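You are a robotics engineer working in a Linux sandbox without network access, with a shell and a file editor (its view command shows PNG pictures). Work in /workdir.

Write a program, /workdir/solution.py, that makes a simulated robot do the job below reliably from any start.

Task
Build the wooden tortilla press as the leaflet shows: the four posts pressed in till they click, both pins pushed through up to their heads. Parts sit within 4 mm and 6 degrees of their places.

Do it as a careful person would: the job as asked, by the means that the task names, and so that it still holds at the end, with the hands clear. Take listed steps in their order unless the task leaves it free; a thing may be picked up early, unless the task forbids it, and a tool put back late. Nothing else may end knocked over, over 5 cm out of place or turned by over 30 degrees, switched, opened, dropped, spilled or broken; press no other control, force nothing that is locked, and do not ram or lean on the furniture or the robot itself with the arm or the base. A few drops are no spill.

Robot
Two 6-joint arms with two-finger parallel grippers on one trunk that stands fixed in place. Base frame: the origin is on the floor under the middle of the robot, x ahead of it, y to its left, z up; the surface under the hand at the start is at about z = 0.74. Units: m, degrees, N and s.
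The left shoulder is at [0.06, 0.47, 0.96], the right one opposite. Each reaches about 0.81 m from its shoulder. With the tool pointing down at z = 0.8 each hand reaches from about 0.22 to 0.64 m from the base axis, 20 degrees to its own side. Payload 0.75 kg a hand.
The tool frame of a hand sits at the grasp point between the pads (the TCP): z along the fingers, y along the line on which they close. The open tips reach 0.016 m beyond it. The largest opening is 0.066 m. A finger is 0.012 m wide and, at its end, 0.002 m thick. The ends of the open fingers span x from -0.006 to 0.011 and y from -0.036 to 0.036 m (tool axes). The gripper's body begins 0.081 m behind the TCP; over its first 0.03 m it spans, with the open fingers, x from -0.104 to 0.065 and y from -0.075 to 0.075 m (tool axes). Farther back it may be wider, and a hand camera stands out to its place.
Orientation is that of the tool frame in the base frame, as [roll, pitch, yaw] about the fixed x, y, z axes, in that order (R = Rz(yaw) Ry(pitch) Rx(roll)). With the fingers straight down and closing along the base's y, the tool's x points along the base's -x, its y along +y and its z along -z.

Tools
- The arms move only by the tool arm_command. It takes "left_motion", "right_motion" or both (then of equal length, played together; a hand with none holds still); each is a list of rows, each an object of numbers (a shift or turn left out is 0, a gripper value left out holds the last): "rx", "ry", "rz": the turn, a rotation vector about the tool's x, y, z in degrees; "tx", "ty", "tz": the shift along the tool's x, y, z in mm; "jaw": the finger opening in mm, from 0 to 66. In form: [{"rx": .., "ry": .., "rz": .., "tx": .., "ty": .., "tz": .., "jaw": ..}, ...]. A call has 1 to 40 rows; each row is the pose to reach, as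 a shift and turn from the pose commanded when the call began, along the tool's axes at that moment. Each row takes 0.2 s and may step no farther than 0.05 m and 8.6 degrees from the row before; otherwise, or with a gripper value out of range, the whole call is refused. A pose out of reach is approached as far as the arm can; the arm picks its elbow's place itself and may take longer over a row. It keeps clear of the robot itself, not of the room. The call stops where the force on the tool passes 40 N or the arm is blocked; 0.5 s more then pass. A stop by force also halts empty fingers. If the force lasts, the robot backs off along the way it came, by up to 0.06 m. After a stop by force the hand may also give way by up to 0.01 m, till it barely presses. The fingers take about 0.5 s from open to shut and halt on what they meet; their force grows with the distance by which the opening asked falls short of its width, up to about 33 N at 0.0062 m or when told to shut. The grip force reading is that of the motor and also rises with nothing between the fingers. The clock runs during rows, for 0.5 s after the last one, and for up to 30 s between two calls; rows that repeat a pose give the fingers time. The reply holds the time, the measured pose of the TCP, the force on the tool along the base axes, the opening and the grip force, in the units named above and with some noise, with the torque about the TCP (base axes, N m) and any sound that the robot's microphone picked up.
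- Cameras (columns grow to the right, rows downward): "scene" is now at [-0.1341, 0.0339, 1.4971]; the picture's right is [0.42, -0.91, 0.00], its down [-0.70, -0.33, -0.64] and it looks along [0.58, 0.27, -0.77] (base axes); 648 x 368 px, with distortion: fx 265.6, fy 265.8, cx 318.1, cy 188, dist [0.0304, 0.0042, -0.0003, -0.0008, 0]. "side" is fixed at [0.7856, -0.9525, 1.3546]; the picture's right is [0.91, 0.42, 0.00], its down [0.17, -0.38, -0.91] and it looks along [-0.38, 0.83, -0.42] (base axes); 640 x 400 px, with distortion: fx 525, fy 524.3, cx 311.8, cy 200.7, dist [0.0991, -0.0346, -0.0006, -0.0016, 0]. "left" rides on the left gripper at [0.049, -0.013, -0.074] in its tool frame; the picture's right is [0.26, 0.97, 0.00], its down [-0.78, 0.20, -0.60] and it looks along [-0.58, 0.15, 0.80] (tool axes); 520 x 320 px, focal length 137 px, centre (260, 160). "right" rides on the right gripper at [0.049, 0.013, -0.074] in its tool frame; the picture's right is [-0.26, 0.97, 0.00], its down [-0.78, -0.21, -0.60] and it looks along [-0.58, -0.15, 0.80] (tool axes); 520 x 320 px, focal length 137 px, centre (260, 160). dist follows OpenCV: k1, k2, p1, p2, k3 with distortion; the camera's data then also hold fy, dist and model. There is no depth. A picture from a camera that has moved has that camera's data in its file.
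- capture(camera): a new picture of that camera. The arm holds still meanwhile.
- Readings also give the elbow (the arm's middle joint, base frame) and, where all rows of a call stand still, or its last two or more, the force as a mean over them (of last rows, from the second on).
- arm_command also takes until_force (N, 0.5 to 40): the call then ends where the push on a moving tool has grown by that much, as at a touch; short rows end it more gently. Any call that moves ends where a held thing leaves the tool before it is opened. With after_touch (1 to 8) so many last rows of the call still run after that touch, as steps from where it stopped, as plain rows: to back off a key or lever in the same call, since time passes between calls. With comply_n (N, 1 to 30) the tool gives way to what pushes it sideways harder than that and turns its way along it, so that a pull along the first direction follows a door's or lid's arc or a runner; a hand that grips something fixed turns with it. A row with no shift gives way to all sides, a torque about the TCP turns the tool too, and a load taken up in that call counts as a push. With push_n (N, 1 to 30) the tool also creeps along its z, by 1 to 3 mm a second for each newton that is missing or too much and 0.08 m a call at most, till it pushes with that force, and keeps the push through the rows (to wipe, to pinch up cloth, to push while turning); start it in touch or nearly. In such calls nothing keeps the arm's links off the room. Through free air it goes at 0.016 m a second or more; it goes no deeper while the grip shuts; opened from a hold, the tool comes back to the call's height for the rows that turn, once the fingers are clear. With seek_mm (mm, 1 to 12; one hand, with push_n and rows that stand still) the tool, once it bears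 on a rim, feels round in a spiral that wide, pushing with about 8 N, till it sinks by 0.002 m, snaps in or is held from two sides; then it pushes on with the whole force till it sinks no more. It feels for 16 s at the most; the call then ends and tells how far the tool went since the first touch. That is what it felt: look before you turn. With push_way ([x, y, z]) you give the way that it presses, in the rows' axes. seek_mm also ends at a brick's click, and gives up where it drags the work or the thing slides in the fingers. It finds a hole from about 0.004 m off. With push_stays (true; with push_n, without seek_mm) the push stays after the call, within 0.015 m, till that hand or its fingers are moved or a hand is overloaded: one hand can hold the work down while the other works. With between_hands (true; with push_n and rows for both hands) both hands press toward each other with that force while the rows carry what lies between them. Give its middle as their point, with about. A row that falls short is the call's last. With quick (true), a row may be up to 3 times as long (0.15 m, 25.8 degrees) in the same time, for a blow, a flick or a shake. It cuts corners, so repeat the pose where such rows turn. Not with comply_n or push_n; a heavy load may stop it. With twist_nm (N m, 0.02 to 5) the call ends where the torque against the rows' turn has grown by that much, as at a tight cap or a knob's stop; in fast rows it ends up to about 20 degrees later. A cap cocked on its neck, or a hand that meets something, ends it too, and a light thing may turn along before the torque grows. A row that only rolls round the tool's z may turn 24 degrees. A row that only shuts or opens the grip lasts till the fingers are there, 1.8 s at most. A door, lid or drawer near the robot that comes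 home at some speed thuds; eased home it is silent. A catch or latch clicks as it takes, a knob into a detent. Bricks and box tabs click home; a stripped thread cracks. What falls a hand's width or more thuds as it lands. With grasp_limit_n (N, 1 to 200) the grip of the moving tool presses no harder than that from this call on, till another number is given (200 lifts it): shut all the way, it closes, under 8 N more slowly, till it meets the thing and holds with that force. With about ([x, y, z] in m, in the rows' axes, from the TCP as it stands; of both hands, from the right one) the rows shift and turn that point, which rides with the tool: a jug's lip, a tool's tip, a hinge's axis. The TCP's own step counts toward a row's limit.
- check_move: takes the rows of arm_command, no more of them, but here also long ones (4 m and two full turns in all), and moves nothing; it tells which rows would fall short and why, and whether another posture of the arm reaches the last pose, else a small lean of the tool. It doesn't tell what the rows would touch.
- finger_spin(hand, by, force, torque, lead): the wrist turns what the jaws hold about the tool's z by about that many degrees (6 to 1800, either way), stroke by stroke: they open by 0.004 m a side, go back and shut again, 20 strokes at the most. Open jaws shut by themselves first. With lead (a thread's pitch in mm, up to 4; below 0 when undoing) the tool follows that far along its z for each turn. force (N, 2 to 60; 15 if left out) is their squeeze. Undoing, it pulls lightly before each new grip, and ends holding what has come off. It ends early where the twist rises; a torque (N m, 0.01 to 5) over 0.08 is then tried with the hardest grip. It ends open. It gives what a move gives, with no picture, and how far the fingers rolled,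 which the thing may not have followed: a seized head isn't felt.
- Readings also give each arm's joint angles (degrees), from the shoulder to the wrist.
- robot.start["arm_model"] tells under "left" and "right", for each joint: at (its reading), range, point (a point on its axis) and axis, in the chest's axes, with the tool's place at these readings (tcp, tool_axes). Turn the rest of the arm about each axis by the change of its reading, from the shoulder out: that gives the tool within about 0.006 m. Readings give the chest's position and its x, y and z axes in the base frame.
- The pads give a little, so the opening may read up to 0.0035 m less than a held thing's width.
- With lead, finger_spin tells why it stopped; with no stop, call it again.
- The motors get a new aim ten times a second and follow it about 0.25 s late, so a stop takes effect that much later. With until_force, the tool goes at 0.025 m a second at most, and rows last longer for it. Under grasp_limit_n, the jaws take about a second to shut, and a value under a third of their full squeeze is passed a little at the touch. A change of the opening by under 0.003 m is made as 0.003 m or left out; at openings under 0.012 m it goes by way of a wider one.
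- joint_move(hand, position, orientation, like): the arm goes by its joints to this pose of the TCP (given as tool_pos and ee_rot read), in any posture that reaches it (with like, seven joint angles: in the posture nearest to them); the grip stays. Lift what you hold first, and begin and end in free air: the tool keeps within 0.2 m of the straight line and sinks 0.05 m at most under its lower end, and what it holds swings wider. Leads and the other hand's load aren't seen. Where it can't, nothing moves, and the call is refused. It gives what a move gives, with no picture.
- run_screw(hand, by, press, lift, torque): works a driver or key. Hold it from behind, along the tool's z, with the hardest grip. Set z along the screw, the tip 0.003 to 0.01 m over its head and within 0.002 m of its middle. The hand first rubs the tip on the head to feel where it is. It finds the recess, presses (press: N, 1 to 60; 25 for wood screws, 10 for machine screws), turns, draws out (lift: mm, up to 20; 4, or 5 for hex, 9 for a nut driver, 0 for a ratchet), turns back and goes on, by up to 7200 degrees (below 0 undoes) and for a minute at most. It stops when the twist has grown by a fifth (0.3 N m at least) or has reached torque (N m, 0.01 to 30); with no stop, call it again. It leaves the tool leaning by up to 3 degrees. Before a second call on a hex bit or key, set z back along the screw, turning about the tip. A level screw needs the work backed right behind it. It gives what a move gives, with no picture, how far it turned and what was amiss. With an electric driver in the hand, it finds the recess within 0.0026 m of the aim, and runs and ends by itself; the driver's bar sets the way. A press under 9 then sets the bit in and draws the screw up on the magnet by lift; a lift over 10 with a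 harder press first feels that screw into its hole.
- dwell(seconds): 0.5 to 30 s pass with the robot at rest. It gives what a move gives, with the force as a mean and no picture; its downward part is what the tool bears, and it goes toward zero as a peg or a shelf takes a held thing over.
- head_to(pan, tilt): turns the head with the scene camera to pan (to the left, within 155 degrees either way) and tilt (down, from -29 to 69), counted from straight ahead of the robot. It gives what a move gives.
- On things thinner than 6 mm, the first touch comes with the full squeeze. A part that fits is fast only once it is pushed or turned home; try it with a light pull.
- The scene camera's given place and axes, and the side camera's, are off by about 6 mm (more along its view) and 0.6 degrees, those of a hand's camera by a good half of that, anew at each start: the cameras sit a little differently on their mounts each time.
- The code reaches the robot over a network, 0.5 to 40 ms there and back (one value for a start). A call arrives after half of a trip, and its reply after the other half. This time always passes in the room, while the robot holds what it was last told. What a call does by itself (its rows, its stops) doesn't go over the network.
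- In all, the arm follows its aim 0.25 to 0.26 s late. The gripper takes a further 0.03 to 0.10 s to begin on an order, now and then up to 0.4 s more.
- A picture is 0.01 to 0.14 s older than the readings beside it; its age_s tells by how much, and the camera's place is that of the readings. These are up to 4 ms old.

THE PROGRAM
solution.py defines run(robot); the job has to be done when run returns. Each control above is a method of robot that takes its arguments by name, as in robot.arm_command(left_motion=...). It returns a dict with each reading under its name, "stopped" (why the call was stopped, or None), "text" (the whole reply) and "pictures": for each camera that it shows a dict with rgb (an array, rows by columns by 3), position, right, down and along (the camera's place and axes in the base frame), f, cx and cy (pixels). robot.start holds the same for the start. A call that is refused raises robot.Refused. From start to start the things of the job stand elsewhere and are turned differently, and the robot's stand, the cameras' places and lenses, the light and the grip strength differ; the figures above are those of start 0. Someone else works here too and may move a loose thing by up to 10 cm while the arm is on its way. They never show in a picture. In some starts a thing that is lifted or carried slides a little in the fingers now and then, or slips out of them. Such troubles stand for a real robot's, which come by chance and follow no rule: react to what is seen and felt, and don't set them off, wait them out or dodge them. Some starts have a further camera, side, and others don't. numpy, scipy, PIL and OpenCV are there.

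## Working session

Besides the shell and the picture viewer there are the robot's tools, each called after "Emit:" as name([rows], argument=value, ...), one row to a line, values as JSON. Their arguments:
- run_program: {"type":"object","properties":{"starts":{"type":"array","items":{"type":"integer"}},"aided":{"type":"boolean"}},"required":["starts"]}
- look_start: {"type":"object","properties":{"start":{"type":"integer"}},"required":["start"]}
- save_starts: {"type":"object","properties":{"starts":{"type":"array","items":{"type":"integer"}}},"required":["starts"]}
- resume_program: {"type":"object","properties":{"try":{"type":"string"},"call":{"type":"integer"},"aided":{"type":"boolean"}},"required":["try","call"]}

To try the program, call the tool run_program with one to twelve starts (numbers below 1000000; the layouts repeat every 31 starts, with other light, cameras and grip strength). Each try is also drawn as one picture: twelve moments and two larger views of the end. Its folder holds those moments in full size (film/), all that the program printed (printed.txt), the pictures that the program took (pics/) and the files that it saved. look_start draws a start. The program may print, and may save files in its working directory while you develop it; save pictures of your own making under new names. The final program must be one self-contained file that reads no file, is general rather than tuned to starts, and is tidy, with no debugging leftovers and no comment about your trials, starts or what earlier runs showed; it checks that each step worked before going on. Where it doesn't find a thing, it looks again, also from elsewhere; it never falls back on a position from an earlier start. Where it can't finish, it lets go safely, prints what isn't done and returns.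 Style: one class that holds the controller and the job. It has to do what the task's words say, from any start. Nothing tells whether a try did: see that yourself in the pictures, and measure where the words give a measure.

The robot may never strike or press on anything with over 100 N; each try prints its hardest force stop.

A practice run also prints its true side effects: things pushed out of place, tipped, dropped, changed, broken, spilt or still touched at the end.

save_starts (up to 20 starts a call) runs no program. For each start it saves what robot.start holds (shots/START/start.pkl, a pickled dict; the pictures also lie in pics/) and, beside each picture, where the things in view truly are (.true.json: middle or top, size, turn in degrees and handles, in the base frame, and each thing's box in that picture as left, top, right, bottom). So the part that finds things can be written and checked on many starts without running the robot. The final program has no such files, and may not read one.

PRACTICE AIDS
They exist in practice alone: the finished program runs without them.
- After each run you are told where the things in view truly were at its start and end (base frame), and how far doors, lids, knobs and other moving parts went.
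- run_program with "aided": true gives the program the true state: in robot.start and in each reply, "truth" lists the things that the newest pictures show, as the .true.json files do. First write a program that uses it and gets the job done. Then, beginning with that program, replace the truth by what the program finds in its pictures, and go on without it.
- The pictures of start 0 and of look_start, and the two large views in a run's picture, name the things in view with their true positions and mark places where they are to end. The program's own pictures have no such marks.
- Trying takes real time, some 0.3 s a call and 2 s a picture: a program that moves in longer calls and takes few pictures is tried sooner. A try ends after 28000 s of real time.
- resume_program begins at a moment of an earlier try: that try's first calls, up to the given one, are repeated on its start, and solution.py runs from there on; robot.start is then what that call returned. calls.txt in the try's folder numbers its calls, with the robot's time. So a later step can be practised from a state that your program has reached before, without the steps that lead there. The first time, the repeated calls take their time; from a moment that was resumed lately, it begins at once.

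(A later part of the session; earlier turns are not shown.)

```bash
redef('robot_scene','''    def family(self, thing):
        """The thing and all that has been fitted to it."""
        return [thing] + [member for each in self.things if each.parent is thing for member in self.family(each)]

    def robot_scene(self, *without):
        scene = [(PLATFORM_MODEL, np.eye(4))]
        for arm in self.arms.values():
            frames = self.arm_frames(arm)
            fingers = [frames[-1] @ shift(0, way * arm.opening / 2, 0) for way in (1, -1)]
            if not among(arm, without):
                scene += [(LIMB_MODEL, frames[1] @ turn(Y, ELBOW_SET)), (LIMB_MODEL, frames[3]), (BODY_MODEL, frames[-1]),
                          *zip(FINGERTIP_MODELS, fingers), *zip(KNUCKLE_MODELS, fingers)]
        return scene
''')
redef('scene','''    def scene(self, first, *without):
        """All that may show in a picture, beginning with the given thing, if any."""
        things = [first] * bool(first) + [thing for thing in self.known() if not among(thing, (first, *without))]
        return [shown(thing.shape, self.pose(thing)) for thing in things] + self.robot_scene(*without)
''')
redef('study','''    def study(self, picture, focus=()):
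        """Fits to the picture all things that are not in doubt. A held pin is no use to its own hand's camera."""
        camera, things = picture["camera"], self.known()
        scene = self.scene(None)
        for thing in self.things:
            thing.seen = thing.absent = False
        sighted = [(thing, outline(picture, self.pose(camera), scene, k)) for k, thing in enumerate(things)
                   if (thing.sure or among(thing, focus)) and not (thing.kind == "pin" and thing.parent is camera.parent)]
        sighted.sort(key=lambda each: (each[0].missed > 0, -len(each[1].pixels)))
        standing = [(thing, edges) for thing, edges in sighted if not is_held(thing) and len(edges.pixels) >= 10]
        guess = self.guess_camera(picture, standing) if standing else None
        for thing, edges in sighted:
            if len(edges.pixels) >= 10 or among(thing, focus):
                self.sight(picture, thing, among(thing, focus), None if is_held(thing) else guess)
                guess = None if thing.seen and not is_held(thing) and len(edges.pixels) > 60 else guess
''')
redef('look','''    def look(self, name, *focus):
        """Takes a picture and learns from it."""
        self.study(self.photograph(name), focus)
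''')
sub('''class Setback(Exception):''','''def among(body, bodies):
    return any(body is each for each in bodies)


def is_held(thing):
    return hasattr(thing.parent, "joints")


class Setback(Exception):''')
sub('''        if hasattr(thing.parent, "joints"):
            axes''','''        if is_held(thing):
            axes''')
sub('part.sure = hasattr(part.parent, "joints")','part.sure = is_held(part)')
sub('picture["camera"].parent in self.arms.values()','among(picture["camera"].parent, self.arms.values())')
sub('''        picture = dict(self.robot.capture(camera=name)["pictures"][name], camera=self.cameras[name])
''','''        reply = self.robot.capture(camera=name)
        picture = dict(reply["pictures"][name], camera=self.cameras[name])
        self.clicks += "heard: snap" in reply["text"]
''')
# move
sub('''        reply = self.note(self.robot.arm_command(**{arm.side + "_motion": rows}, **options))
        arm.aim = aims[-1]
        if reply["stopped"]:
            arm.aim, arm.way = arm.joints + arm.lag, np.zeros(6)
            raise Setback(reply["stopped"])
        return reply
''','''        self.order(arm, aims[-1], self.robot.arm_command, **{arm.side + "_motion": rows})

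    def order(self, arm, aim, control, **arguments):
        """Gives the robot an order that takes the arm's aim somewhere, and sees that it went well."""
        try:
            reply = self.note(control(**arguments))
        except self.robot.Refused as refusal:
            raise Setback(str(refusal)) from refusal
        arm.aim, part = aim, arm.held
        if reply["stopped"]:
            arm.aim, arm.way, arm.stopped = arm.joints + arm.lag, np.zeros(6), True
        if part and part.sure and arm.opening < arm.width - 5 * MM or part and arm.opening < 2.5 * MM:
            part.sure = False
            if arm.opening < 2.5 * MM:
                self.attach(part, None)
                arm.held = part.step = None
                part.pose[2, 3] -= max(self.middle(part)[2] - TABLE - 0.02, 0)
            raise Setback(f"the {part.kind} has slipped")
        if reply["stopped"]:
            raise Setback(reply["stopped"])
''')
sub('def command(self, arm, aims, jaw=None, **options):','def command(self, arm, aims, jaw=None):')
sub('''            reply = self.command(arm, rows[first:first + 22], jaw)
        return reply
''','''            self.command(arm, rows[first:first + 22], jaw)
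''')
sub('reply = self.play(arm, aims, pace, jaw)','self.play(arm, aims, pace, jaw)')
sub('''0.05, 1.0)
        return reply
''','''0.05, 1.0)
''')
sub('        return self.follow(arm, self.line(arm, tool), pace, **options)','        self.follow(arm, self.line(arm, tool), pace, **options)')
sub('        return self.command(arm, [arm.aim], opening)','        self.command(arm, [arm.aim], opening)')
redef('swing','''    def swing(self, arm, joints):
        """Goes by the joints, which also makes the commanded pose known exactly."""
        tool, sense = chain(arm.side, joints)[-1], -1 if arm.side == "left" else 1
        arm.way, arm.stopped = np.zeros(6), False
        self.order(arm, joints, self.robot.joint_move, hand=arm.side, position=tool[:3, 3].tolist(),
                   orientation=Rotation.from_matrix(tool[:3, :3]).as_euler("xyz", degrees=True).tolist(),
                   like=np.insert(joints * [sense, 1, 1, sense, 1, sense], 2, 0).tolist())
''')
redef('furniture','''    def furniture(self, *without):
        """The boxes of all that stands about, and of the room beyond the table's left edge."""
        wall = (shift(0.5, self.wall + 0.5, 1), np.array([1, 0.5, 1]))
        return [wall] + PLATFORM_BLOCKS + [block for thing in self.known() if not among(thing, without)
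                                           for block in placed(self.pose(thing), thing.shape.blocks)]
''')
sub('''        if np.abs(arm.joints - PARKED[arm.side]).max() > 5:
            self.travel_to(arm, PARKED[arm.side])''','''        if np.abs(arm.joints - PARKED).max() > 5:
            self.travel_to(arm, PARKED)''')
# plan
redef('plan_pick','''    @staticmethod
    def reluctance(part):
        """What each grip costs for being like those that have been tried on the part."""
        grips = part.shape.grips
        return sum(1.5 * np.exp(-norm((grips - grip)[:, :3] * [1.5, 1.5, 1.5, 60], axis=(1, 2)) ** 2) for grip in part.tried)

    def best_hold(self, part, runs, costs, blocks, checked, most=400):
        """The best arm and grip, given a run of tool poses for each grip and its other costs for each arm."""
        shape, holds = part.shape, []
        for side, arm in self.arms.items():
            ways = self.rate(arm, runs, costs[side], shape.widths, blocks, checked, (8 * MM, 5 * MM, 3 * MM), most)
            i = ways.cost.argmin()
            holds.append(Record(cost=ways.cost[i], arm=arm, grip=shape.grips[i], width=shape.widths[i],
                                bend=ways.bend[i], opening=ways.opening[i]))
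        return min(holds, key=lambda hold: hold.cost)

    def plan_pick(self, part, onward, pose=None, most=400):
        """The best hold for taking the part from where it lies, given what each grip costs further on."""
        pose = self.pose(part) if pose is None else pose
        tools = pose @ part.shape.grips
        runs = np.stack([tools @ shift(0, 0, -0.05), tools @ shift(0, 0, -0.02), tools, shift(0, 0, 0.04) @ tools], 1)
        tilt = angle_between(tools[:, :3, 2], -Z)
        cost = np.where(tilt < 72, (tilt / 50) ** 2 + self.reluctance(part), np.inf)
        return self.best_hold(part, runs, {side: onward[side] + cost for side in self.arms},
                              self.furniture(part) + placed(pose, part.shape.blocks), slice(0, 3), most)
''')
sub('''    def place_costs(self''','''    def present_ways(self, arm, step, part):
        """What it costs to place the part as it is held, in each of its like poses."""
        likes = part.shape.symmetries
        return self.place_ways(arm, step, part, likes @ inverse(part.pose), np.full(len(likes), arm.width))

    def place_costs(self''')
sub('Record(cost=cost[i[k], j[k]], first=','Record(part=part, cost=cost[i[k], j[k]], first=')
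sub('''    def drag(self, part, route):''','''    def drag(self, route):''')
sub('''        hold = route.hold
        arm, way''','''        part, hold = route.part, route.hold
        part.drags += 1
        arm, way''')
E
./py tmp/ed.py && ./mk && ./py -c "import solution" && python3 -m pyflakes solution.py 2>&1 | head; wc solution.py
```

```text
python3.13: No module named pyflakes
  2148  13902 117657 solution.py/workdir/tmp/ed.py:57: DeprecationWarning: 'count' is passed as positional argument
  s=re.sub(r'GOOD_SHARE = 0.45.*?\n\n\n','''GOOD_SHARE, SURE_SHARE = 0.45, 0.65
```

```bash
cd /workdir && ls && ls src dev && wc -l src/*.py dev/*.py
```

```text
dev
mk
pics
py
runs
shots
solution.py
src
start0
tmp
dev:
ba.py
cal1.py
colstat.py
det1.py
det2.py
dragstat.py
e1.py
e2.py
e3.py
e4.py
e5.py
ent.sh
fit1.py
joints.py
load.py
log.py
models.py
mont.py
planstat.py
shares.py
sub.py
top.py
truth.py
view.py
vis0.py
vis1.py
xlib.py

src:
a_geom.py
b_shapes.py
bb_steps.py
c_vision.py
cc_detect.py
d_sense.py
e_find.py
f_move.py
g_plan.py
h_hands.py
hh_drag.py
i_fit.py
j_job.py
   260 src/a_geom.py
   225 src/b_shapes.py
    21 src/bb_steps.py
   183 src/c_vision.py
   146 src/cc_detect.py
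   273 src/d_sense.py
   179 src/e_find.py
   188 src/f_move.py
   139 src/g_plan.py
   150 src/h_hands.py
   118 src/hh_drag.py
   175 src/i_fit.py
    91 src/j_job.py
    72 dev/ba.py
    16 dev/cal1.py
    36 dev/colstat.py
    23 dev/det1.py
    22 dev/det2.py
    23 dev/dragstat.py
    30 dev/e1.py
    77 dev/e2.py
    63 dev/e3.py
    19 dev/e4.py
    51 dev/e5.py
    31 dev/fit1.py
    22 dev/joints.py
     7 dev/load.py
    71 dev/log.py
    30 dev/models.py
    16 dev/mont.py
    14 dev/planstat.py
    15 dev/shares.py
    13 dev/sub.py
    22 dev/top.py
    40 dev/truth.py
    38 dev/view.py
    31 dev/vis0.py
   105 dev/vis1.py
    93 dev/xlib.py
  3128 total
```

```bash
cd /workdir && cat src/a_geom.py src/b_shapes.py src/bb_steps.py
```

```text
"""Builds the wooden tortilla press with two arms.

One Kalman filter holds the poses of all things and the errors of the arms and cameras. It is fed by fitting the
edges of solid models to the pictures. Grasps, handovers and paths are searched for on that estimate.
Lengths are in metres and angles in degrees, except in the shapes, which are drawn in millimetres.
"""
from functools import lru_cache
from types import SimpleNamespace as Record

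import cv2
import numpy as np
from scipy.linalg import block_diag
from scipy.ndimage import gaussian_filter
from scipy.spatial import ConvexHull
from scipy.spatial.transform import Rotation

MM = 0.001
TABLE = 0.74
X, Y, Z = np.eye(3)
norm = np.linalg.norm


# ---------------------------------------------------------------- poses

def shift(*offset):
    """The pose(s) that only shift, given as x, y, z or as an array of vectors."""
    offset = np.asarray(offset if len(offset) == 3 else offset[0], float)
    pose = np.tile(np.eye(4), offset.shape[:-1] + (1, 1))
    pose[..., :3, 3] = offset
    return pose


def turn(axis, degrees):
    """The pose(s) that only turn about a unit axis."""
    angle = np.radians(degrees)[..., None, None]
    cross = np.zeros((4, 4))
    cross[:3, :3] = np.cross(np.eye(3), axis)
    return np.eye(4) + np.sin(angle) * cross + (1 - np.cos(angle)) * (cross @ cross)


def frame(y_axis, z_axis, origin=(0, 0, 0)):
    pose = shift(origin)
    pose[:3, :3] = np.c_[np.cross(y_axis, z_axis), y_axis, z_axis]
    return pose


def inverse(pose):
    result = pose.copy()
    result[..., :3, :3] = np.swapaxes(pose[..., :3, :3], -1, -2)
    result[..., :3, 3:] = -result[..., :3, :3] @ pose[..., :3, 3:]
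    return result


def apply(pose, points):
    return points @ np.swapaxes(pose[..., :3, :3], -1, -2) + pose[..., None, :3, 3]


def from_twist(twist):
    """A pose from a shift and a rotation vector in radians."""
    pose = shift(twist[:3])
    pose[:3, :3] = cv2.Rodrigues(np.array(twist[3:], float))[0]
    return pose


def to_twist(pose):
    return np.r_[pose[:3, 3], Rotation.from_matrix(pose[:3, :3]).as_rotvec()]


def adjoint(pose):
    rotation = pose[:3, :3]
    return np.block([[rotation, np.cross(np.eye(3), pose[:3, 3]) @ rotation], [np.zeros((3, 3)), rotation]])


def spread(millimetres, degrees):
    """The covariance of a twist with these standard deviations."""
    return np.diag(np.r_[np.ones(3) * millimetres * MM, np.ones(3) * np.radians(degrees)] ** 2)


def unit(vector):
    return vector / (norm(vector, axis=-1, keepdims=True) + 1e-12)


def angle_between(a, b):
    return np.degrees(np.arccos(np.clip((a * b).sum(-1), -1, 1)))


# ---------------------------------------------------------------- the arms

SHOULDERS = {"left": np.array([0.06, 0.47, 0.96]), "right": np.array([0.06, -0.47, 0.96])}
UPPER_ARM, ELBOW_SET, FOREARM, HAND = 0.30585, 11.227, 0.3, 0.1998
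JOINT_AXES = (Z, Y, Y, Z, Y, Z)
LINKS = (shift(0, 0, 0), shift(0, 0, 0), shift(UPPER_ARM * turn(Y, ELBOW_SET)[:3, 2]), shift(0, 0, 0),
         shift(0, 0, FOREARM), shift(0, 0, 0))
STIFFNESS = np.radians([43, 265, 227, 10, 37, 10.4])
JOINT_RANGE = np.array([[-175, -104, 2, -175, -105, -175], [175, 70, 178, 175, 126, 175.0]])


def chain(side, joints):
    """The frames of the six joints and of the tool."""
    frames, pose = [], shift(SHOULDERS[side])
    for i, (link, axis) in enumerate(zip(LINKS, JOINT_AXES)):
        pose = pose @ link @ turn(axis, joints[..., i])
        frames.append(pose)
    return frames + [pose @ shift(0, 0, HAND)]


def joint_torques(frames, point, force):
    """The torque about each joint of a force at a point of the hand."""
    return np.array([joint[:3, :3] @ axis @ np.cross(point - joint[:3, 3], force)
                     for joint, axis in zip(frames, JOINT_AXES)])


def gravity_torques(frames, payload):
    """The torque of the arm's weight and of a payload about each joint."""
    places = [frames[2][:3, 3], frames[4][:3, 3], (frames[4][:3, 3] + frames[6][:3, 3]) / 2, frames[6][:3, 3]]
    weights = 9.81 * np.array([1.0, 0.7, 0.7, payload])
    return np.array([frames[i][:3, :3] @ JOINT_AXES[i] @ np.cross(weights @ (places - frames[i][:3, 3]) if i < 2 else
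                                                                  weights[1:] @ (places[1:] - frames[i][:3, 3]), -Z)
                     for i in range(6)])


def hand_camera_mount(side):
    way = 1 if side == "left" else -1
    pose = shift(0.0487, -0.0128 * way, -0.0742)
    pose[:3, :3] = Rotation.from_matrix([[0.2561 * way, -0.7752, -0.5774], [0.9666, 0.2049 * way, 0.1538 * way],
                                         [-0.0009 * way, -0.5975, 0.8018]]).as_matrix()
    return pose


def postures(side, tool):
    """The joint angles that reach the tool pose(s), for both ways to bend the wrist; NaN out of reach."""
    wrist = tool[..., :3, 3] - HAND * tool[..., :3, 2] - SHOULDERS[side]
    waist = np.degrees(np.arctan2(wrist[..., 1], wrist[..., 0]))
    cosine = ((wrist ** 2).sum(-1) - UPPER_ARM ** 2 - FOREARM ** 2) / (2 * UPPER_ARM * FOREARM)
    bend = np.arccos(np.where(np.abs(cosine) < 1, cosine, np.nan))
    lean = (np.arctan2(norm(wrist[..., :2], axis=-1), wrist[..., 2])
            - np.arctan2(FOREARM * np.sin(bend), UPPER_ARM + FOREARM * cosine))
    shoulder, elbow = np.degrees(lean) - ELBOW_SET, np.degrees(bend) + ELBOW_SET
    rest = turn(Y, -shoulder - elbow) @ turn(Z, -waist) @ tool
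    pitch = np.degrees(np.arccos(np.clip(rest[..., 2, 2], -1, 1)))
    return np.stack([np.stack([waist, shoulder, elbow,
                               np.degrees(np.arctan2(way * rest[..., 1, 2], way * rest[..., 0, 2])), way * pitch,
                               np.degrees(np.arctan2(way * rest[..., 2, 1], -way * rest[..., 2, 0]))], -1)
                     for way in (1, -1)], -2)


def strain(joints):
    """How awkward a posture is: grows near the joints' stops and near straight joints, infinite beyond."""
    room = np.minimum(joints - JOINT_RANGE[0], JOINT_RANGE[1] - joints)
    room = np.concatenate([(room - [3, 1.5, 3, 5, 4, 5]) / [10, 5, 10, 20, 12, 15],
                           (joints[..., 2:3] - ELBOW_SET - 13) / 22, (np.abs(joints[..., 4:5]) - 10) / 20], -1)
    cost = (2 * np.clip(1 - room, 0, 1) ** 2).sum(-1) + (joints[..., 3] / 110) ** 2 + 0.3 * (joints[..., 4] < 0)
    return np.where((room > 0).all(-1), cost, np.inf)


# ---------------------------------------------------------------- shapes

COLOURS = dict(table=(205, 165, 115), brown=(180, 108, 70), green=(70, 170, 70), red=(235, 65, 65),
               yellow=(250, 215, 60), pine=(245, 215, 155), beech=(225, 188, 122), hole=(45, 25, 18),
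               pine_hole=(110, 75, 40), green_hole=(18, 45, 16), red_hole=(70, 14, 12),
               black=(45, 42, 45), steel=(240, 235, 228), robot=(35, 33, 35),
               green_dot=(90, 200, 90), red_dot=(240, 90, 90), paper=(235, 235, 235))


def box(x0, x1, y0, y1, z0, z1):
    return [(x, y, z) for x in (x0, x1) for y in (y0, y1) for z in (z0, z1)]


def arc(u, v, radius, start=0, end=360, pieces=16):
    angles = np.radians(np.linspace(start, end, pieces + 1))
    return list(zip(u + radius * np.cos(angles), v + radius * np.sin(angles)))


def along_y(profile, *ys):
    return [(x, y, z) for x, z in profile for y in ys]


def make_solid(corners, colour):
    """A convex solid with its planes and with samples of its edges: place, way, both normals, length."""
    corners = np.unique(np.round(np.array(corners, float) * MM, 7), axis=0)
    hull = ConvexHull(corners)
    planes = hull.equations[np.unique(np.round(hull.equations, 4), axis=0, return_index=True)[1]]
    samples = []
    for i, face in enumerate(hull.simplices):
        for k, j in enumerate(hull.neighbors[i]):
            normals = hull.equations[[i, j], :3]
            a, b = corners[np.delete(face, k)]
            length = norm(b - a)
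            if j > i and normals[0] @ normals[1] < 0.9995 and length > 1.2 * MM:
                count = int(np.clip(round(length / (1.5 * MM)), 1, 100))
                samples += [np.r_[a + (b - a) * (n + 0.5) / count, (b - a) / length, normals.ravel(), length / count]
                            for n in range(count)]
    return Record(corners=corners, planes=planes, colour=COLOURS[colour], edges=np.array(samples),
                  faces=corners[hull.simplices], normals=hull.equations[:, :3])


def make_model(*parts, creases=True):
    """What a camera sees of a thing: a set of coloured convex solids, with or without the edges within a colour."""
    solids = [make_solid(*part) for part in parts]
    most = max(len(solid.planes) for solid in solids)
    corners = np.vstack([solid.corners for solid in solids])
    middle = (corners.min(0) + corners.max(0)) / 2
    return Record(planes=np.array([solid.planes[np.arange(most) % len(solid.planes)] for solid in solids]),
                  colours=np.array([solid.colour for solid in solids], float),
                  edges=np.vstack([solid.edges for solid in solids]),
                  owner=np.concatenate([[i] * len(solid.edges) for i, solid in enumerate(solids)]),
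                  corners=corners, middle=middle, radius=norm(corners - middle, axis=1).max(), creases=creases,
                  solids=solids)


def surface(model, count=400):
    """Points spread over the outside of a model, with their normals, their solids and the area of each."""
    faces, normals = (np.vstack([getattr(solid, name) for solid in model.solids]) for name in ("faces", "normals"))
    owners = np.concatenate([[i] * len(solid.faces) for i, solid in enumerate(model.solids)])
    areas = np.cumsum(norm(np.cross(faces[:, 1] - faces[:, 0], faces[:, 2] - faces[:, 0]), axis=1) / 2)
    index = np.searchsorted(areas, (np.arange(count) + 0.5) / count * areas[-1])
    points = np.einsum("nk,nkc->nc", np.random.default_rng(0).dirichlet(np.ones(3), count), faces[index])
    beyond = model.planes[..., :3] @ (points + 1e-5 * normals[index]).T + model.planes[..., 3:]
    outside = (beyond.max(1) > 0).all(0)
    return Record(points=points[outside], normals=normals[index][outside], solids=owners[index][outside],
                  area=areas[-1] / count)


def make_blocks(*bounds):
    """What a thing takes up: boxes, each as its pose and half sizes."""
    return [(shift(np.reshape(b, (3, 2)).mean(1) * MM), np.diff(np.reshape(b, (3, 2))).ravel() * MM / 2)
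            for b in bounds]


def skin(blocks, step):
    """Points on the faces of boxes."""
    points = []
    for pose, half in blocks:
        grid = np.stack(np.meshgrid(*[np.linspace(-1, 1, int(np.ceil(2 * h / step)) + 1) for h in half]), -1)
        grid = grid.reshape(-1, 3)
        points.append(apply(pose, grid[np.abs(grid).max(1) == 1] * half))
    return np.vstack(points)


def placed(pose, blocks):
    return [(pose @ own, half) for own, half in blocks]


def distances(points, blocks, limit=0.03):
    """Each point's distance from the nearest box, negative inside, and at most the limit."""
    flat = points.reshape(-1, 3).astype(np.float32)
    result = np.full(len(flat), limit, np.float32)
    if len(flat):
        columns = np.ascontiguousarray(flat.T)
        low, high = columns.min(1), columns.max(1)
        for pose, half in blocks:
            middle, extent = pose[:3, 3], np.abs(pose[:3, :3]) @ half + limit
            if (middle + extent > low).all() and (middle - extent < high).all():
                near = np.flatnonzero(np.logical_and.reduce(
                    [np.abs(columns[i] - np.float32(middle[i])) < extent[i] for i in range(3)]))
                beyond = np.abs(pose[:3, :3].T @ (columns[:, near] - middle[:, None])) - half[:, None]
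                gap = norm(np.maximum(beyond, 0), axis=0) + np.minimum(beyond.max(0), 0)
                result[near] = np.minimum(result[near], gap)
    return result.reshape(points.shape[:-1])


PAD = np.array([(x, 0, z) for z in range(-7, 16, 2) for x in range(-5, 14, 2)
                if -1 - 0.18 * (16 - z) <= x <= 9 + 0.22 * (16 - z)]) * MM
TIP, WIDEST = np.array([4, 0, 16]) * MM, 66 * MM


def make_grips(axis, width, face, points, angles=range(0, 360, 15)):
    """Tool poses that close along the axis at these points of a face, each with its width and its weakness."""
    low, high = (np.reshape(face, (3, 2)) * MM).T
    grips = []
    for point in np.array(points) * MM:
        for angle in angles:
            approach = turn(axis, angle)[:3, :3] @ (-Y if axis[2] else -Z)
            for depth in (4 * MM, 10 * MM):
                for way in (1, -1):
                    pose = frame(way * axis, approach, point + depth * approach) @ shift(-TIP)
                    pad = apply(pose, PAD)
                    area = ((pad >= low) & (pad <= high)).all(1).sum() * 4
                    if area >= 48:
                        grips.append((pose, width * MM, 90 / area))
    return grips


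def make_shape(parts, bounds, grips=(), symmetry=(Z, 1), lead=(0, 0, 0), centre=(0, 0, 0), mass=0.0,
               blur=(0.25, 0.2), lies=((X, 0),), hole=None):
    """A kind of thing. Its lead is the point that has to find its place; its centre is that of its mass; its blur is
    how far off it may seem to be; it lies turned in one of the given ways."""
    blocks = make_blocks(*bounds)
    shape = Record(model=make_model(*parts), blocks=blocks, mass=mass, blur=spread(*blur), hole=hole,
                   symmetries=turn(symmetry[0], np.arange(symmetry[1]) * 360 / symmetry[1]),
                   lead=np.array(lead) * MM, centre=np.array(centre) * MM)
    shape.holders = ("base", "board", "plate", "rest") if 0 < mass < 0.2 else ()
    shape.surface, shape.skin = surface(shape.model), skin(blocks, 14 * MM if grips else 40 * MM)
    shape.lies = np.array([turn(*way) @ shift(-shape.model.middle) for way in lies])
    shape.lies[:, 2, 3] -= apply(shape.lies, shape.model.corners)[..., 2].min(1)
    if grips:
        poses, widths, weakness = map(np.array, zip(*grips))
        leverage = norm(apply(poses, PAD).mean(1) - shape.centre, axis=1) * mass * 250
        shape.grips = (shape.symmetries[:, None] @ poses).reshape(-1, 4, 4)
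        shape.widths, shape.weakness = (np.tile(a, symmetry[1]) for a in (widths, weakness + leverage))
    return shape


def make_post(hole, tenon, colour, holds):
    def profile(radius):
        return arc(0, hole, radius, 0, 180, 8) + [(-radius, 0), (radius, 0)]

    points = [(0, 0, z) for z in holds]
    return make_shape(
        [(along_y(profile(15), -6.3, 6.3) + along_y(profile(14), -7.3, 7.3), colour),
         (box(-tenon, tenon, -4.2, 4.2, -16, 0.5), "pine"),
         (along_y(arc(0, hole, 4.3, pieces=12), -7.33, 7.33), colour + "_hole")],
        [(-15, 15, -7.3, 7.3, 0, hole + 8), (-10, 10, -7.3, 7.3, hole, hole + 15), (-tenon, tenon, -4.2, 4.2, -16, 0)],
        make_grips(X, 30, (-1, 1, -6.5, 6.5, 0, hole + 2), points)
        + make_grips(Y, 14.6, (-14, 14, -1, 1, 0, hole + 12), points + [(0, 0, hole + 2)]),
        (Z, 2), lead=(0, 0, -16), centre=(0, 0, hole / 2 + 3), mass=0.0004 * hole, lies=((X, 90), (Y, 90), (X, 0)),
        hole=hole * MM)


def pin_parts(x, z, radius):
    return [(along_y(arc(0, 0, 9.2), -15.7, 0), "black"),
            (along_y(arc(x, z, radius), -1, 70) + along_y(arc(x / 3, z / 3, radius / 2.2), 77, 78), "steel")]


HINGE, POST_Y, POST_HALF = 101.7, 23.5, 7.3
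LOW_HOLE, HIGH_HOLE, RIB_TOP = 31, 80, 46
SHAPES = {
    "base": make_shape(
        [(box(-130, 130, -85, 85, -22, 0), "brown")]
        + [(box(x - half, x + half, y - 4.6, y + 4.6, -1, 0.03), "hole")
           for x, half in ((-HINGE, 7.25), (HINGE, 10.6)) for y in (-POST_Y, POST_Y)]
        + [([(u, v, z) for u, v in arc(x, y, 9) for z in (-1, 0.03)], colour)
           for x, colour in ((-HINGE, "green_dot"), (HINGE, "red_dot")) for y in (-60, 60)],
        [(-130, 130, -85, 85, -22, 0)]),
    "plate": make_shape(
        [(box(-85, 85, -85, 85, 0, 15.5), "brown"),
         (along_y(arc(-HINGE, LOW_HOLE, 14.7, 90, 270, 8) + [(78, 15), (78, 45.7)], -15, 15), "brown"),
         (box(-15.2, 15.2, -5.1, 5.1, 45, 45.73), "hole"),
         (along_y(arc(-HINGE, LOW_HOLE, 4.3, pieces=12), -15.03, 15.03), "hole")],
        [(-85, 85, -85, 85, 0, 16), (-117, 78, -15, 15, 16, RIB_TOP)],
        make_grips(Y, 30, (-100, 76, -1, 1, 16, RIB_TOP), [(x, 0, 31) for x in (-15, -6, 3)], range(-45, 46, 15)),
        lead=(-HINGE, 0, LOW_HOLE), centre=(-6, 0, 15), mass=0.4),
    "short post": make_post(LOW_HOLE, 7.1, "green", (7, 16, 24)),
    "tall post": make_post(HIGH_HOLE, 10.6, "red", (9, 25, 42, 58, 72)),
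    "block": make_shape(
        [(box(-29.75, 29.75, -14.75, 14.75, 0.25, 21.75), "yellow"),
         (box(-14.5, 14.5, -4.5, 4.5, -12, 0.5), "pine")],
        [(-30, 30, -15, 15, 0, 22), (-14.5, 14.5, -4.5, 4.5, -12, 0)],
        make_grips(Y, 30, (-29, 29, -1, 1, 1, 21), [(x, 0, 12) for x in (-20, -10, 0, 10, 20)])
        + make_grips(Z, 22, (-29, 29, -14, 14, 10, 12), [(x, 0, 11) for x in (-25, 25)])
        + make_grips(X, 60, (-1, 1, -14, 14, 1, 21), [(0, 0, 12)]),
        (Z, 2), lead=(0, 0, -12), centre=(0, 0, 10), mass=0.03,
        lies=((X, 0), (X, 90), (X, 180), (X, 49), (X, 20), (Y, 20), (Y, 38), (Y, 90))),
    "lever": make_shape(
        [(along_y(arc(0, 0, 12, -90, 90, 8) + [(-161, 12), (-161, -12)], -15, 15), "beech"),
         ([(x, u, v) for x, r in ((-160, 8.6), (-215, 11.8), (-226, 11), (-232, 7), (-234, 3))
           for u, v in arc(0, 0, r)], "beech"),
         (along_y(arc(0, 0, 4.3, pieces=12), -15.03, 15.03), "pine_hole")],
        [(-161, 12, -15, 15, -12, 12), (-234, -161, -12, 12, -12, 12)],
        make_grips(Y, 30, (-160, 5, -1, 1, -11, 11), [(-x, 0, 0) for x in range(30, 151, 20)], range(-60, 61, 15))
        + make_grips(Z, 24, (-160, 5, -14, 14, -1, 1), [(-x, 0, 0) for x in (50, 100, 150)], range(-45, 46, 15)),
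        (X, 2), centre=(-98, 0, 0), mass=0.1, lies=((X, 0), (X, 90))),
    "pin": make_shape(
        pin_parts(0, 0, 3.9),
        [(-8.5, 8.5, -16, 0, -8.5, 8.5), (-3.7, 3.7, 0, 78, -3.7, 3.7)],
        make_grips(X, 18.5, (-1, 1, -16, 0, -4, 4), [(0, -8, 0)], range(-60, 61, 15))
        + make_grips(X, 7.8, (-1, 1, 0, 69, -3, 3), [(0, y, 0) for y in (14, 27, 36, 45, 58)], range(-45, 46, 15)),
        (Y, 24), lead=(0, 78, 0), centre=(0, 27, 0), mass=0.035, blur=(0.6, 1.0), lies=((X, 0), (X, -4))),
    "board": make_shape(
        [(box(-110, 110, -60, 60, -20, 0), "pine")]
        + [(box(x - half, x + half, y - 5.3, y + 5.3, -1, 0.03), "pine_hole")
           for x, y, half in ((-75, -30, 7.6), (0, -30, 7.6), (70, -30, 15.7), (-40, 35, 11.1), (40, 35, 11.1))],
        [(-110, 110, -60, 60, -20, 0)]),
    "rest": make_shape(
        [(box(-70, 70, -35, 35, 0, 5), "beech")] + [(box(-60, 60, y - 4.8, y + 4.8, 4, 18), "beech") for y in (-20, 25)],
        [(-70, 70, -35, 35, 0, 5)] + [(-60, 60, y - 4.8, y + 4.8, 0, 25) for y in (-20, 25)]),
    "leaflet": make_shape(
        [([(x, y, z) for x in (-210, 210) for y, z in ((-96, 0), (-94, 0), (50, 265), (52, 264))], "paper")],
        [(-210, 210, -96 + 0.54 * z, 96, 0, z + 30) for z in range(0, 265, 30)]),
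}

PIN_MODELS = [make_model(*pin_parts(x, z, 1.95)) for x, z in arc(0, 0, 1.3, pieces=12)[:12]]


def shown(shape, pose):
    """The model of a shape and its pose. Of a pin's shaft only the shine has edges, and that stays on top."""
    if shape is SHAPES["pin"]:
        return PIN_MODELS[round(np.degrees(np.arctan2(pose[2, 2], pose[2, 0])) / 30) % 12], pose
    return shape.model, pose


PLATFORM = (-250, 170, -650, 650, 783, 833)
PLATFORM_MODEL, PLATFORM_BLOCKS = make_model((box(*PLATFORM), "robot")), make_blocks(PLATFORM)

# A finger's sections as z, least x, greatest x and thickness; the gripper's body; both in the tool's frame.
FINGER = ((15.85, -1.05, 8.9, 0.15), (-15, -6.6, 15.8, 11.7))
FINGER_ROOM = ((16, -2, 10, 2), (0, -6, 12.5, 8), (-15, -12, 16, 14), (-30, -20, 21, 21), (-50, -28, 32, 24),
               (-78, -21, 25, 22))
BODY = ((-33, 25, -75, 75, -105, -77), (25, 62, -20, 20, -92, -72), (-104, -30, -24, 24, -130, -90),
        (-35, 35, -35, 35, -230, -105))


def finger_corners(sections, way):
    return [(x, way * y, z) for z, x0, x1, thick in sections for x in (x0, x1) for y in (0, thick)]


def finger_skin():
    heights = np.r_[16:-8:-3, -8:-79:-7]
    sections = [np.interp(-heights, *(np.array(FINGER_ROOM)[:, [0, i]] * [-1, 1]).T) for i in (1, 2, 3)]
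    return np.array([(x, y, z) for z, x0, x1, thick in zip(heights, *sections)
                     for x in np.linspace(x0, x1, 4) for y in (0, thick)]) * MM


FINGERTIP_MODELS = [make_model((finger_corners(FINGER, way), "robot"), creases=False) for way in (1, -1)]
KNUCKLE_MODELS = [make_model((finger_corners(((-14, -7.5, 16, 12), (-34, -13, 26, 22), (-44, -17, 32, 24),
                                              (-54, -21, 32, 24), (-78, -21, 25, 24)), way), "robot"))
                  for way in (1, -1)]
BODY_MODEL = make_model(*[(box(*bounds), "robot") for bounds in BODY])
LIMB_BOUNDS = (-30, 30, -35, 35, -30, 330)
LIMB_MODEL, LIMB_BLOCKS = make_model((box(*LIMB_BOUNDS), "robot")), make_blocks(LIMB_BOUNDS)
BODY_BLOCKS = make_blocks(*BODY)
FINGER_BLOCKS = [make_blocks(*[(lower[1], lower[2], *sorted((0, way * lower[3])), lower[0], upper[0])
                               for upper, lower in zip(FINGER_ROOM, FINGER_ROOM[1:])]) for way in (1, -1)]
FINGER_SKIN, BODY_SKIN = finger_skin(), skin(BODY_BLOCKS, 30 * MM)
SKIN_MARGIN = np.clip(-0.08 * np.r_[FINGER_SKIN[:, 2], FINGER_SKIN[:, 2], BODY_SKIN[:, 2]] - 0.002, 0, 0.01)


def gripper_skin(opening):
    """Points on the gripper for the given opening(s)."""
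    finger = FINGER_SKIN + np.multiply.outer(opening, Y / 2)[..., None, :]
    return np.concatenate([finger, finger * [1, -1, 1], np.broadcast_to(BODY_SKIN, finger.shape[:-2] + BODY_SKIN.shape)], -2)


def hidden(points):
    """How far points, given in the tool's frame, are beyond the view of its camera or behind the fingers."""
    bearing = np.degrees(np.arctan2(points[..., 0] - 0.0487, points[..., 2] + 0.0742))
    return np.clip((bearing - 5) / 12, 0, 1) + np.clip((-27 - bearing) / 8, 0, 1)


def gripper_blocks(opening):
    return (BODY_BLOCKS + placed(shift(0, opening / 2, 0), FINGER_BLOCKS[0])
            + placed(shift(0, -opening / 2, 0), FINGER_BLOCKS[1]))


def make_field(blocks, bounds, cell):
    """A quick way to the distance of points from boxes."""
    low, high = np.reshape(bounds, (3, 2)).T * MM
    axes = [np.arange(a, b, cell) for a, b in zip(low, high)]
    table = distances(np.stack(np.meshgrid(*axes, indexing="ij"), -1), blocks, 0.012)
    return lambda *point: table[tuple(((point[i] - np.float32(low[i] - cell / 2)) / np.float32(cell)).astype(np.int32)
                                      .clip(0, len(axes[i]) - 1) for i in range(3))]


SWEPT_FINGER = make_field(FINGER_BLOCKS[0] + placed(shift(0, 0.004, 0), FINGER_BLOCKS[0])
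                          + placed(shift(0, 0.008, 0), FINGER_BLOCKS[0]), (-44, 48, -14, 48, -94, 31), MM)
SOLID_BODY = make_field(BODY_BLOCKS, (-120, 80, 0, 92, -250, -55), 3 * MM)


def handovers(shape, grip, width):
    """What it costs to hand the part over from this grip to each of the shape's grips."""
    relative = (inverse(grip) @ shape.grips).astype(np.float32)
    apart = np.degrees(np.arccos(relative[:, 2, 2].clip(-1, 1)))
    gap = np.where(apart > 55, shape.leeway, 0)
    finger = FINGER_SKIN + 0.008 * Y * (FINGER_SKIN[:, 1:2] > 0)
    for taken in np.unique(shape.widths):
        points = np.vstack([(finger + Y * taken / 2) * [1, way, 1] for way in (1, -1)] + [BODY_SKIN])
        for thin in (23, 1):
            rows = np.flatnonzero((shape.widths == taken) & (gap > 2.5 * MM))
            some = np.c_[points, np.ones(len(points))][::thin].T.astype(np.float32)
            x, y, z = (relative[rows, i] @ some for i in range(3))
            room = np.minimum(SWEPT_FINGER(x, np.abs(y) - np.float32(width / 2), z), SOLID_BODY(x, np.abs(y), z) - 0.003)
            gap[rows] = np.minimum(gap[rows], room.min(1))
    cost = 2 + ((apart - 105) / 50) ** 2 + 4 * np.maximum(1 - gap / 0.009, 0) ** 2
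    return np.where(gap > 2.5 * MM, cost, np.inf).astype(np.float32)


def handover_table(shape):
    """The handovers from each grip, without its like ones. A heavy part is not handed over."""
    if not hasattr(shape, "table"):
        own = len(shape.grips) // len(shape.symmetries)
        points = apply(shape.grips[:own], gripper_skin(np.minimum(shape.widths[:own] + 0.016, WIDEST)))
        leeway = 2 * (distances(points, shape.blocks) - SKIN_MARGIN).min(1) * (shape.mass < 0.2)
        shape.leeway = np.tile(leeway, len(shape.symmetries))
        shape.table = np.array([handovers(shape, *grip) for grip in zip(shape.grips[:own], shape.widths)])
    return shape.table


def make_step(name, kind, place, way, hover, rim, tilt, sight, host="base", short=0, probe=1.3, tolerance=2.0):
    """A part's place on its host and the way it goes in; from how far off it starts and where its lead meets the
    rim; how well a tilted hand does for it and how much it matters to see its lead; by how much it is first left
    short of its place; how far aside it is tried, and how far aside it may end."""
    place = shift(np.array(place) * MM)
    return Record(name=name, kind=kind, host=host, place=place, entered=shift(-way * short * MM) @ place, way=way,
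                  hover=hover * MM, rim=rim * MM, tilt=tilt, sight=sight, short=short * MM, probe=probe * MM,
                  tolerance=tolerance * MM)


STEPS = (
    [make_step(f"{colour} post {n + 1}", kind, (x, y, 0), -Z, 45, 16, 25, 1.5)
     for colour, kind, x in (("green", "short post", -HINGE), ("red", "tall post", HINGE))
     for n, y in enumerate((-POST_Y, POST_Y))]
    + [make_step("top plate", "plate", (0, 0, 0), -Z, 110, 30, 40, 0, tolerance=2.5),
       make_step("pin of the plate", "pin", (-HINGE, -POST_Y - POST_HALF, LOW_HOLE), Y, 45, 26, 45, 0, short=52, probe=2),
       make_step("pressure block", "block", (0, 0, RIB_TOP), -Z, 45, 12, 35, 1, host="plate", tolerance=3),
       make_step("lever", "lever", (HINGE, 0, HIGH_HOLE), -Z, 55, 27, 40, 0),
       make_step("pin of the lever", "pin", (HINGE, -POST_Y - POST_HALF, HIGH_HOLE), Y, 45, 26, 45, 0, short=52, probe=2)])
```

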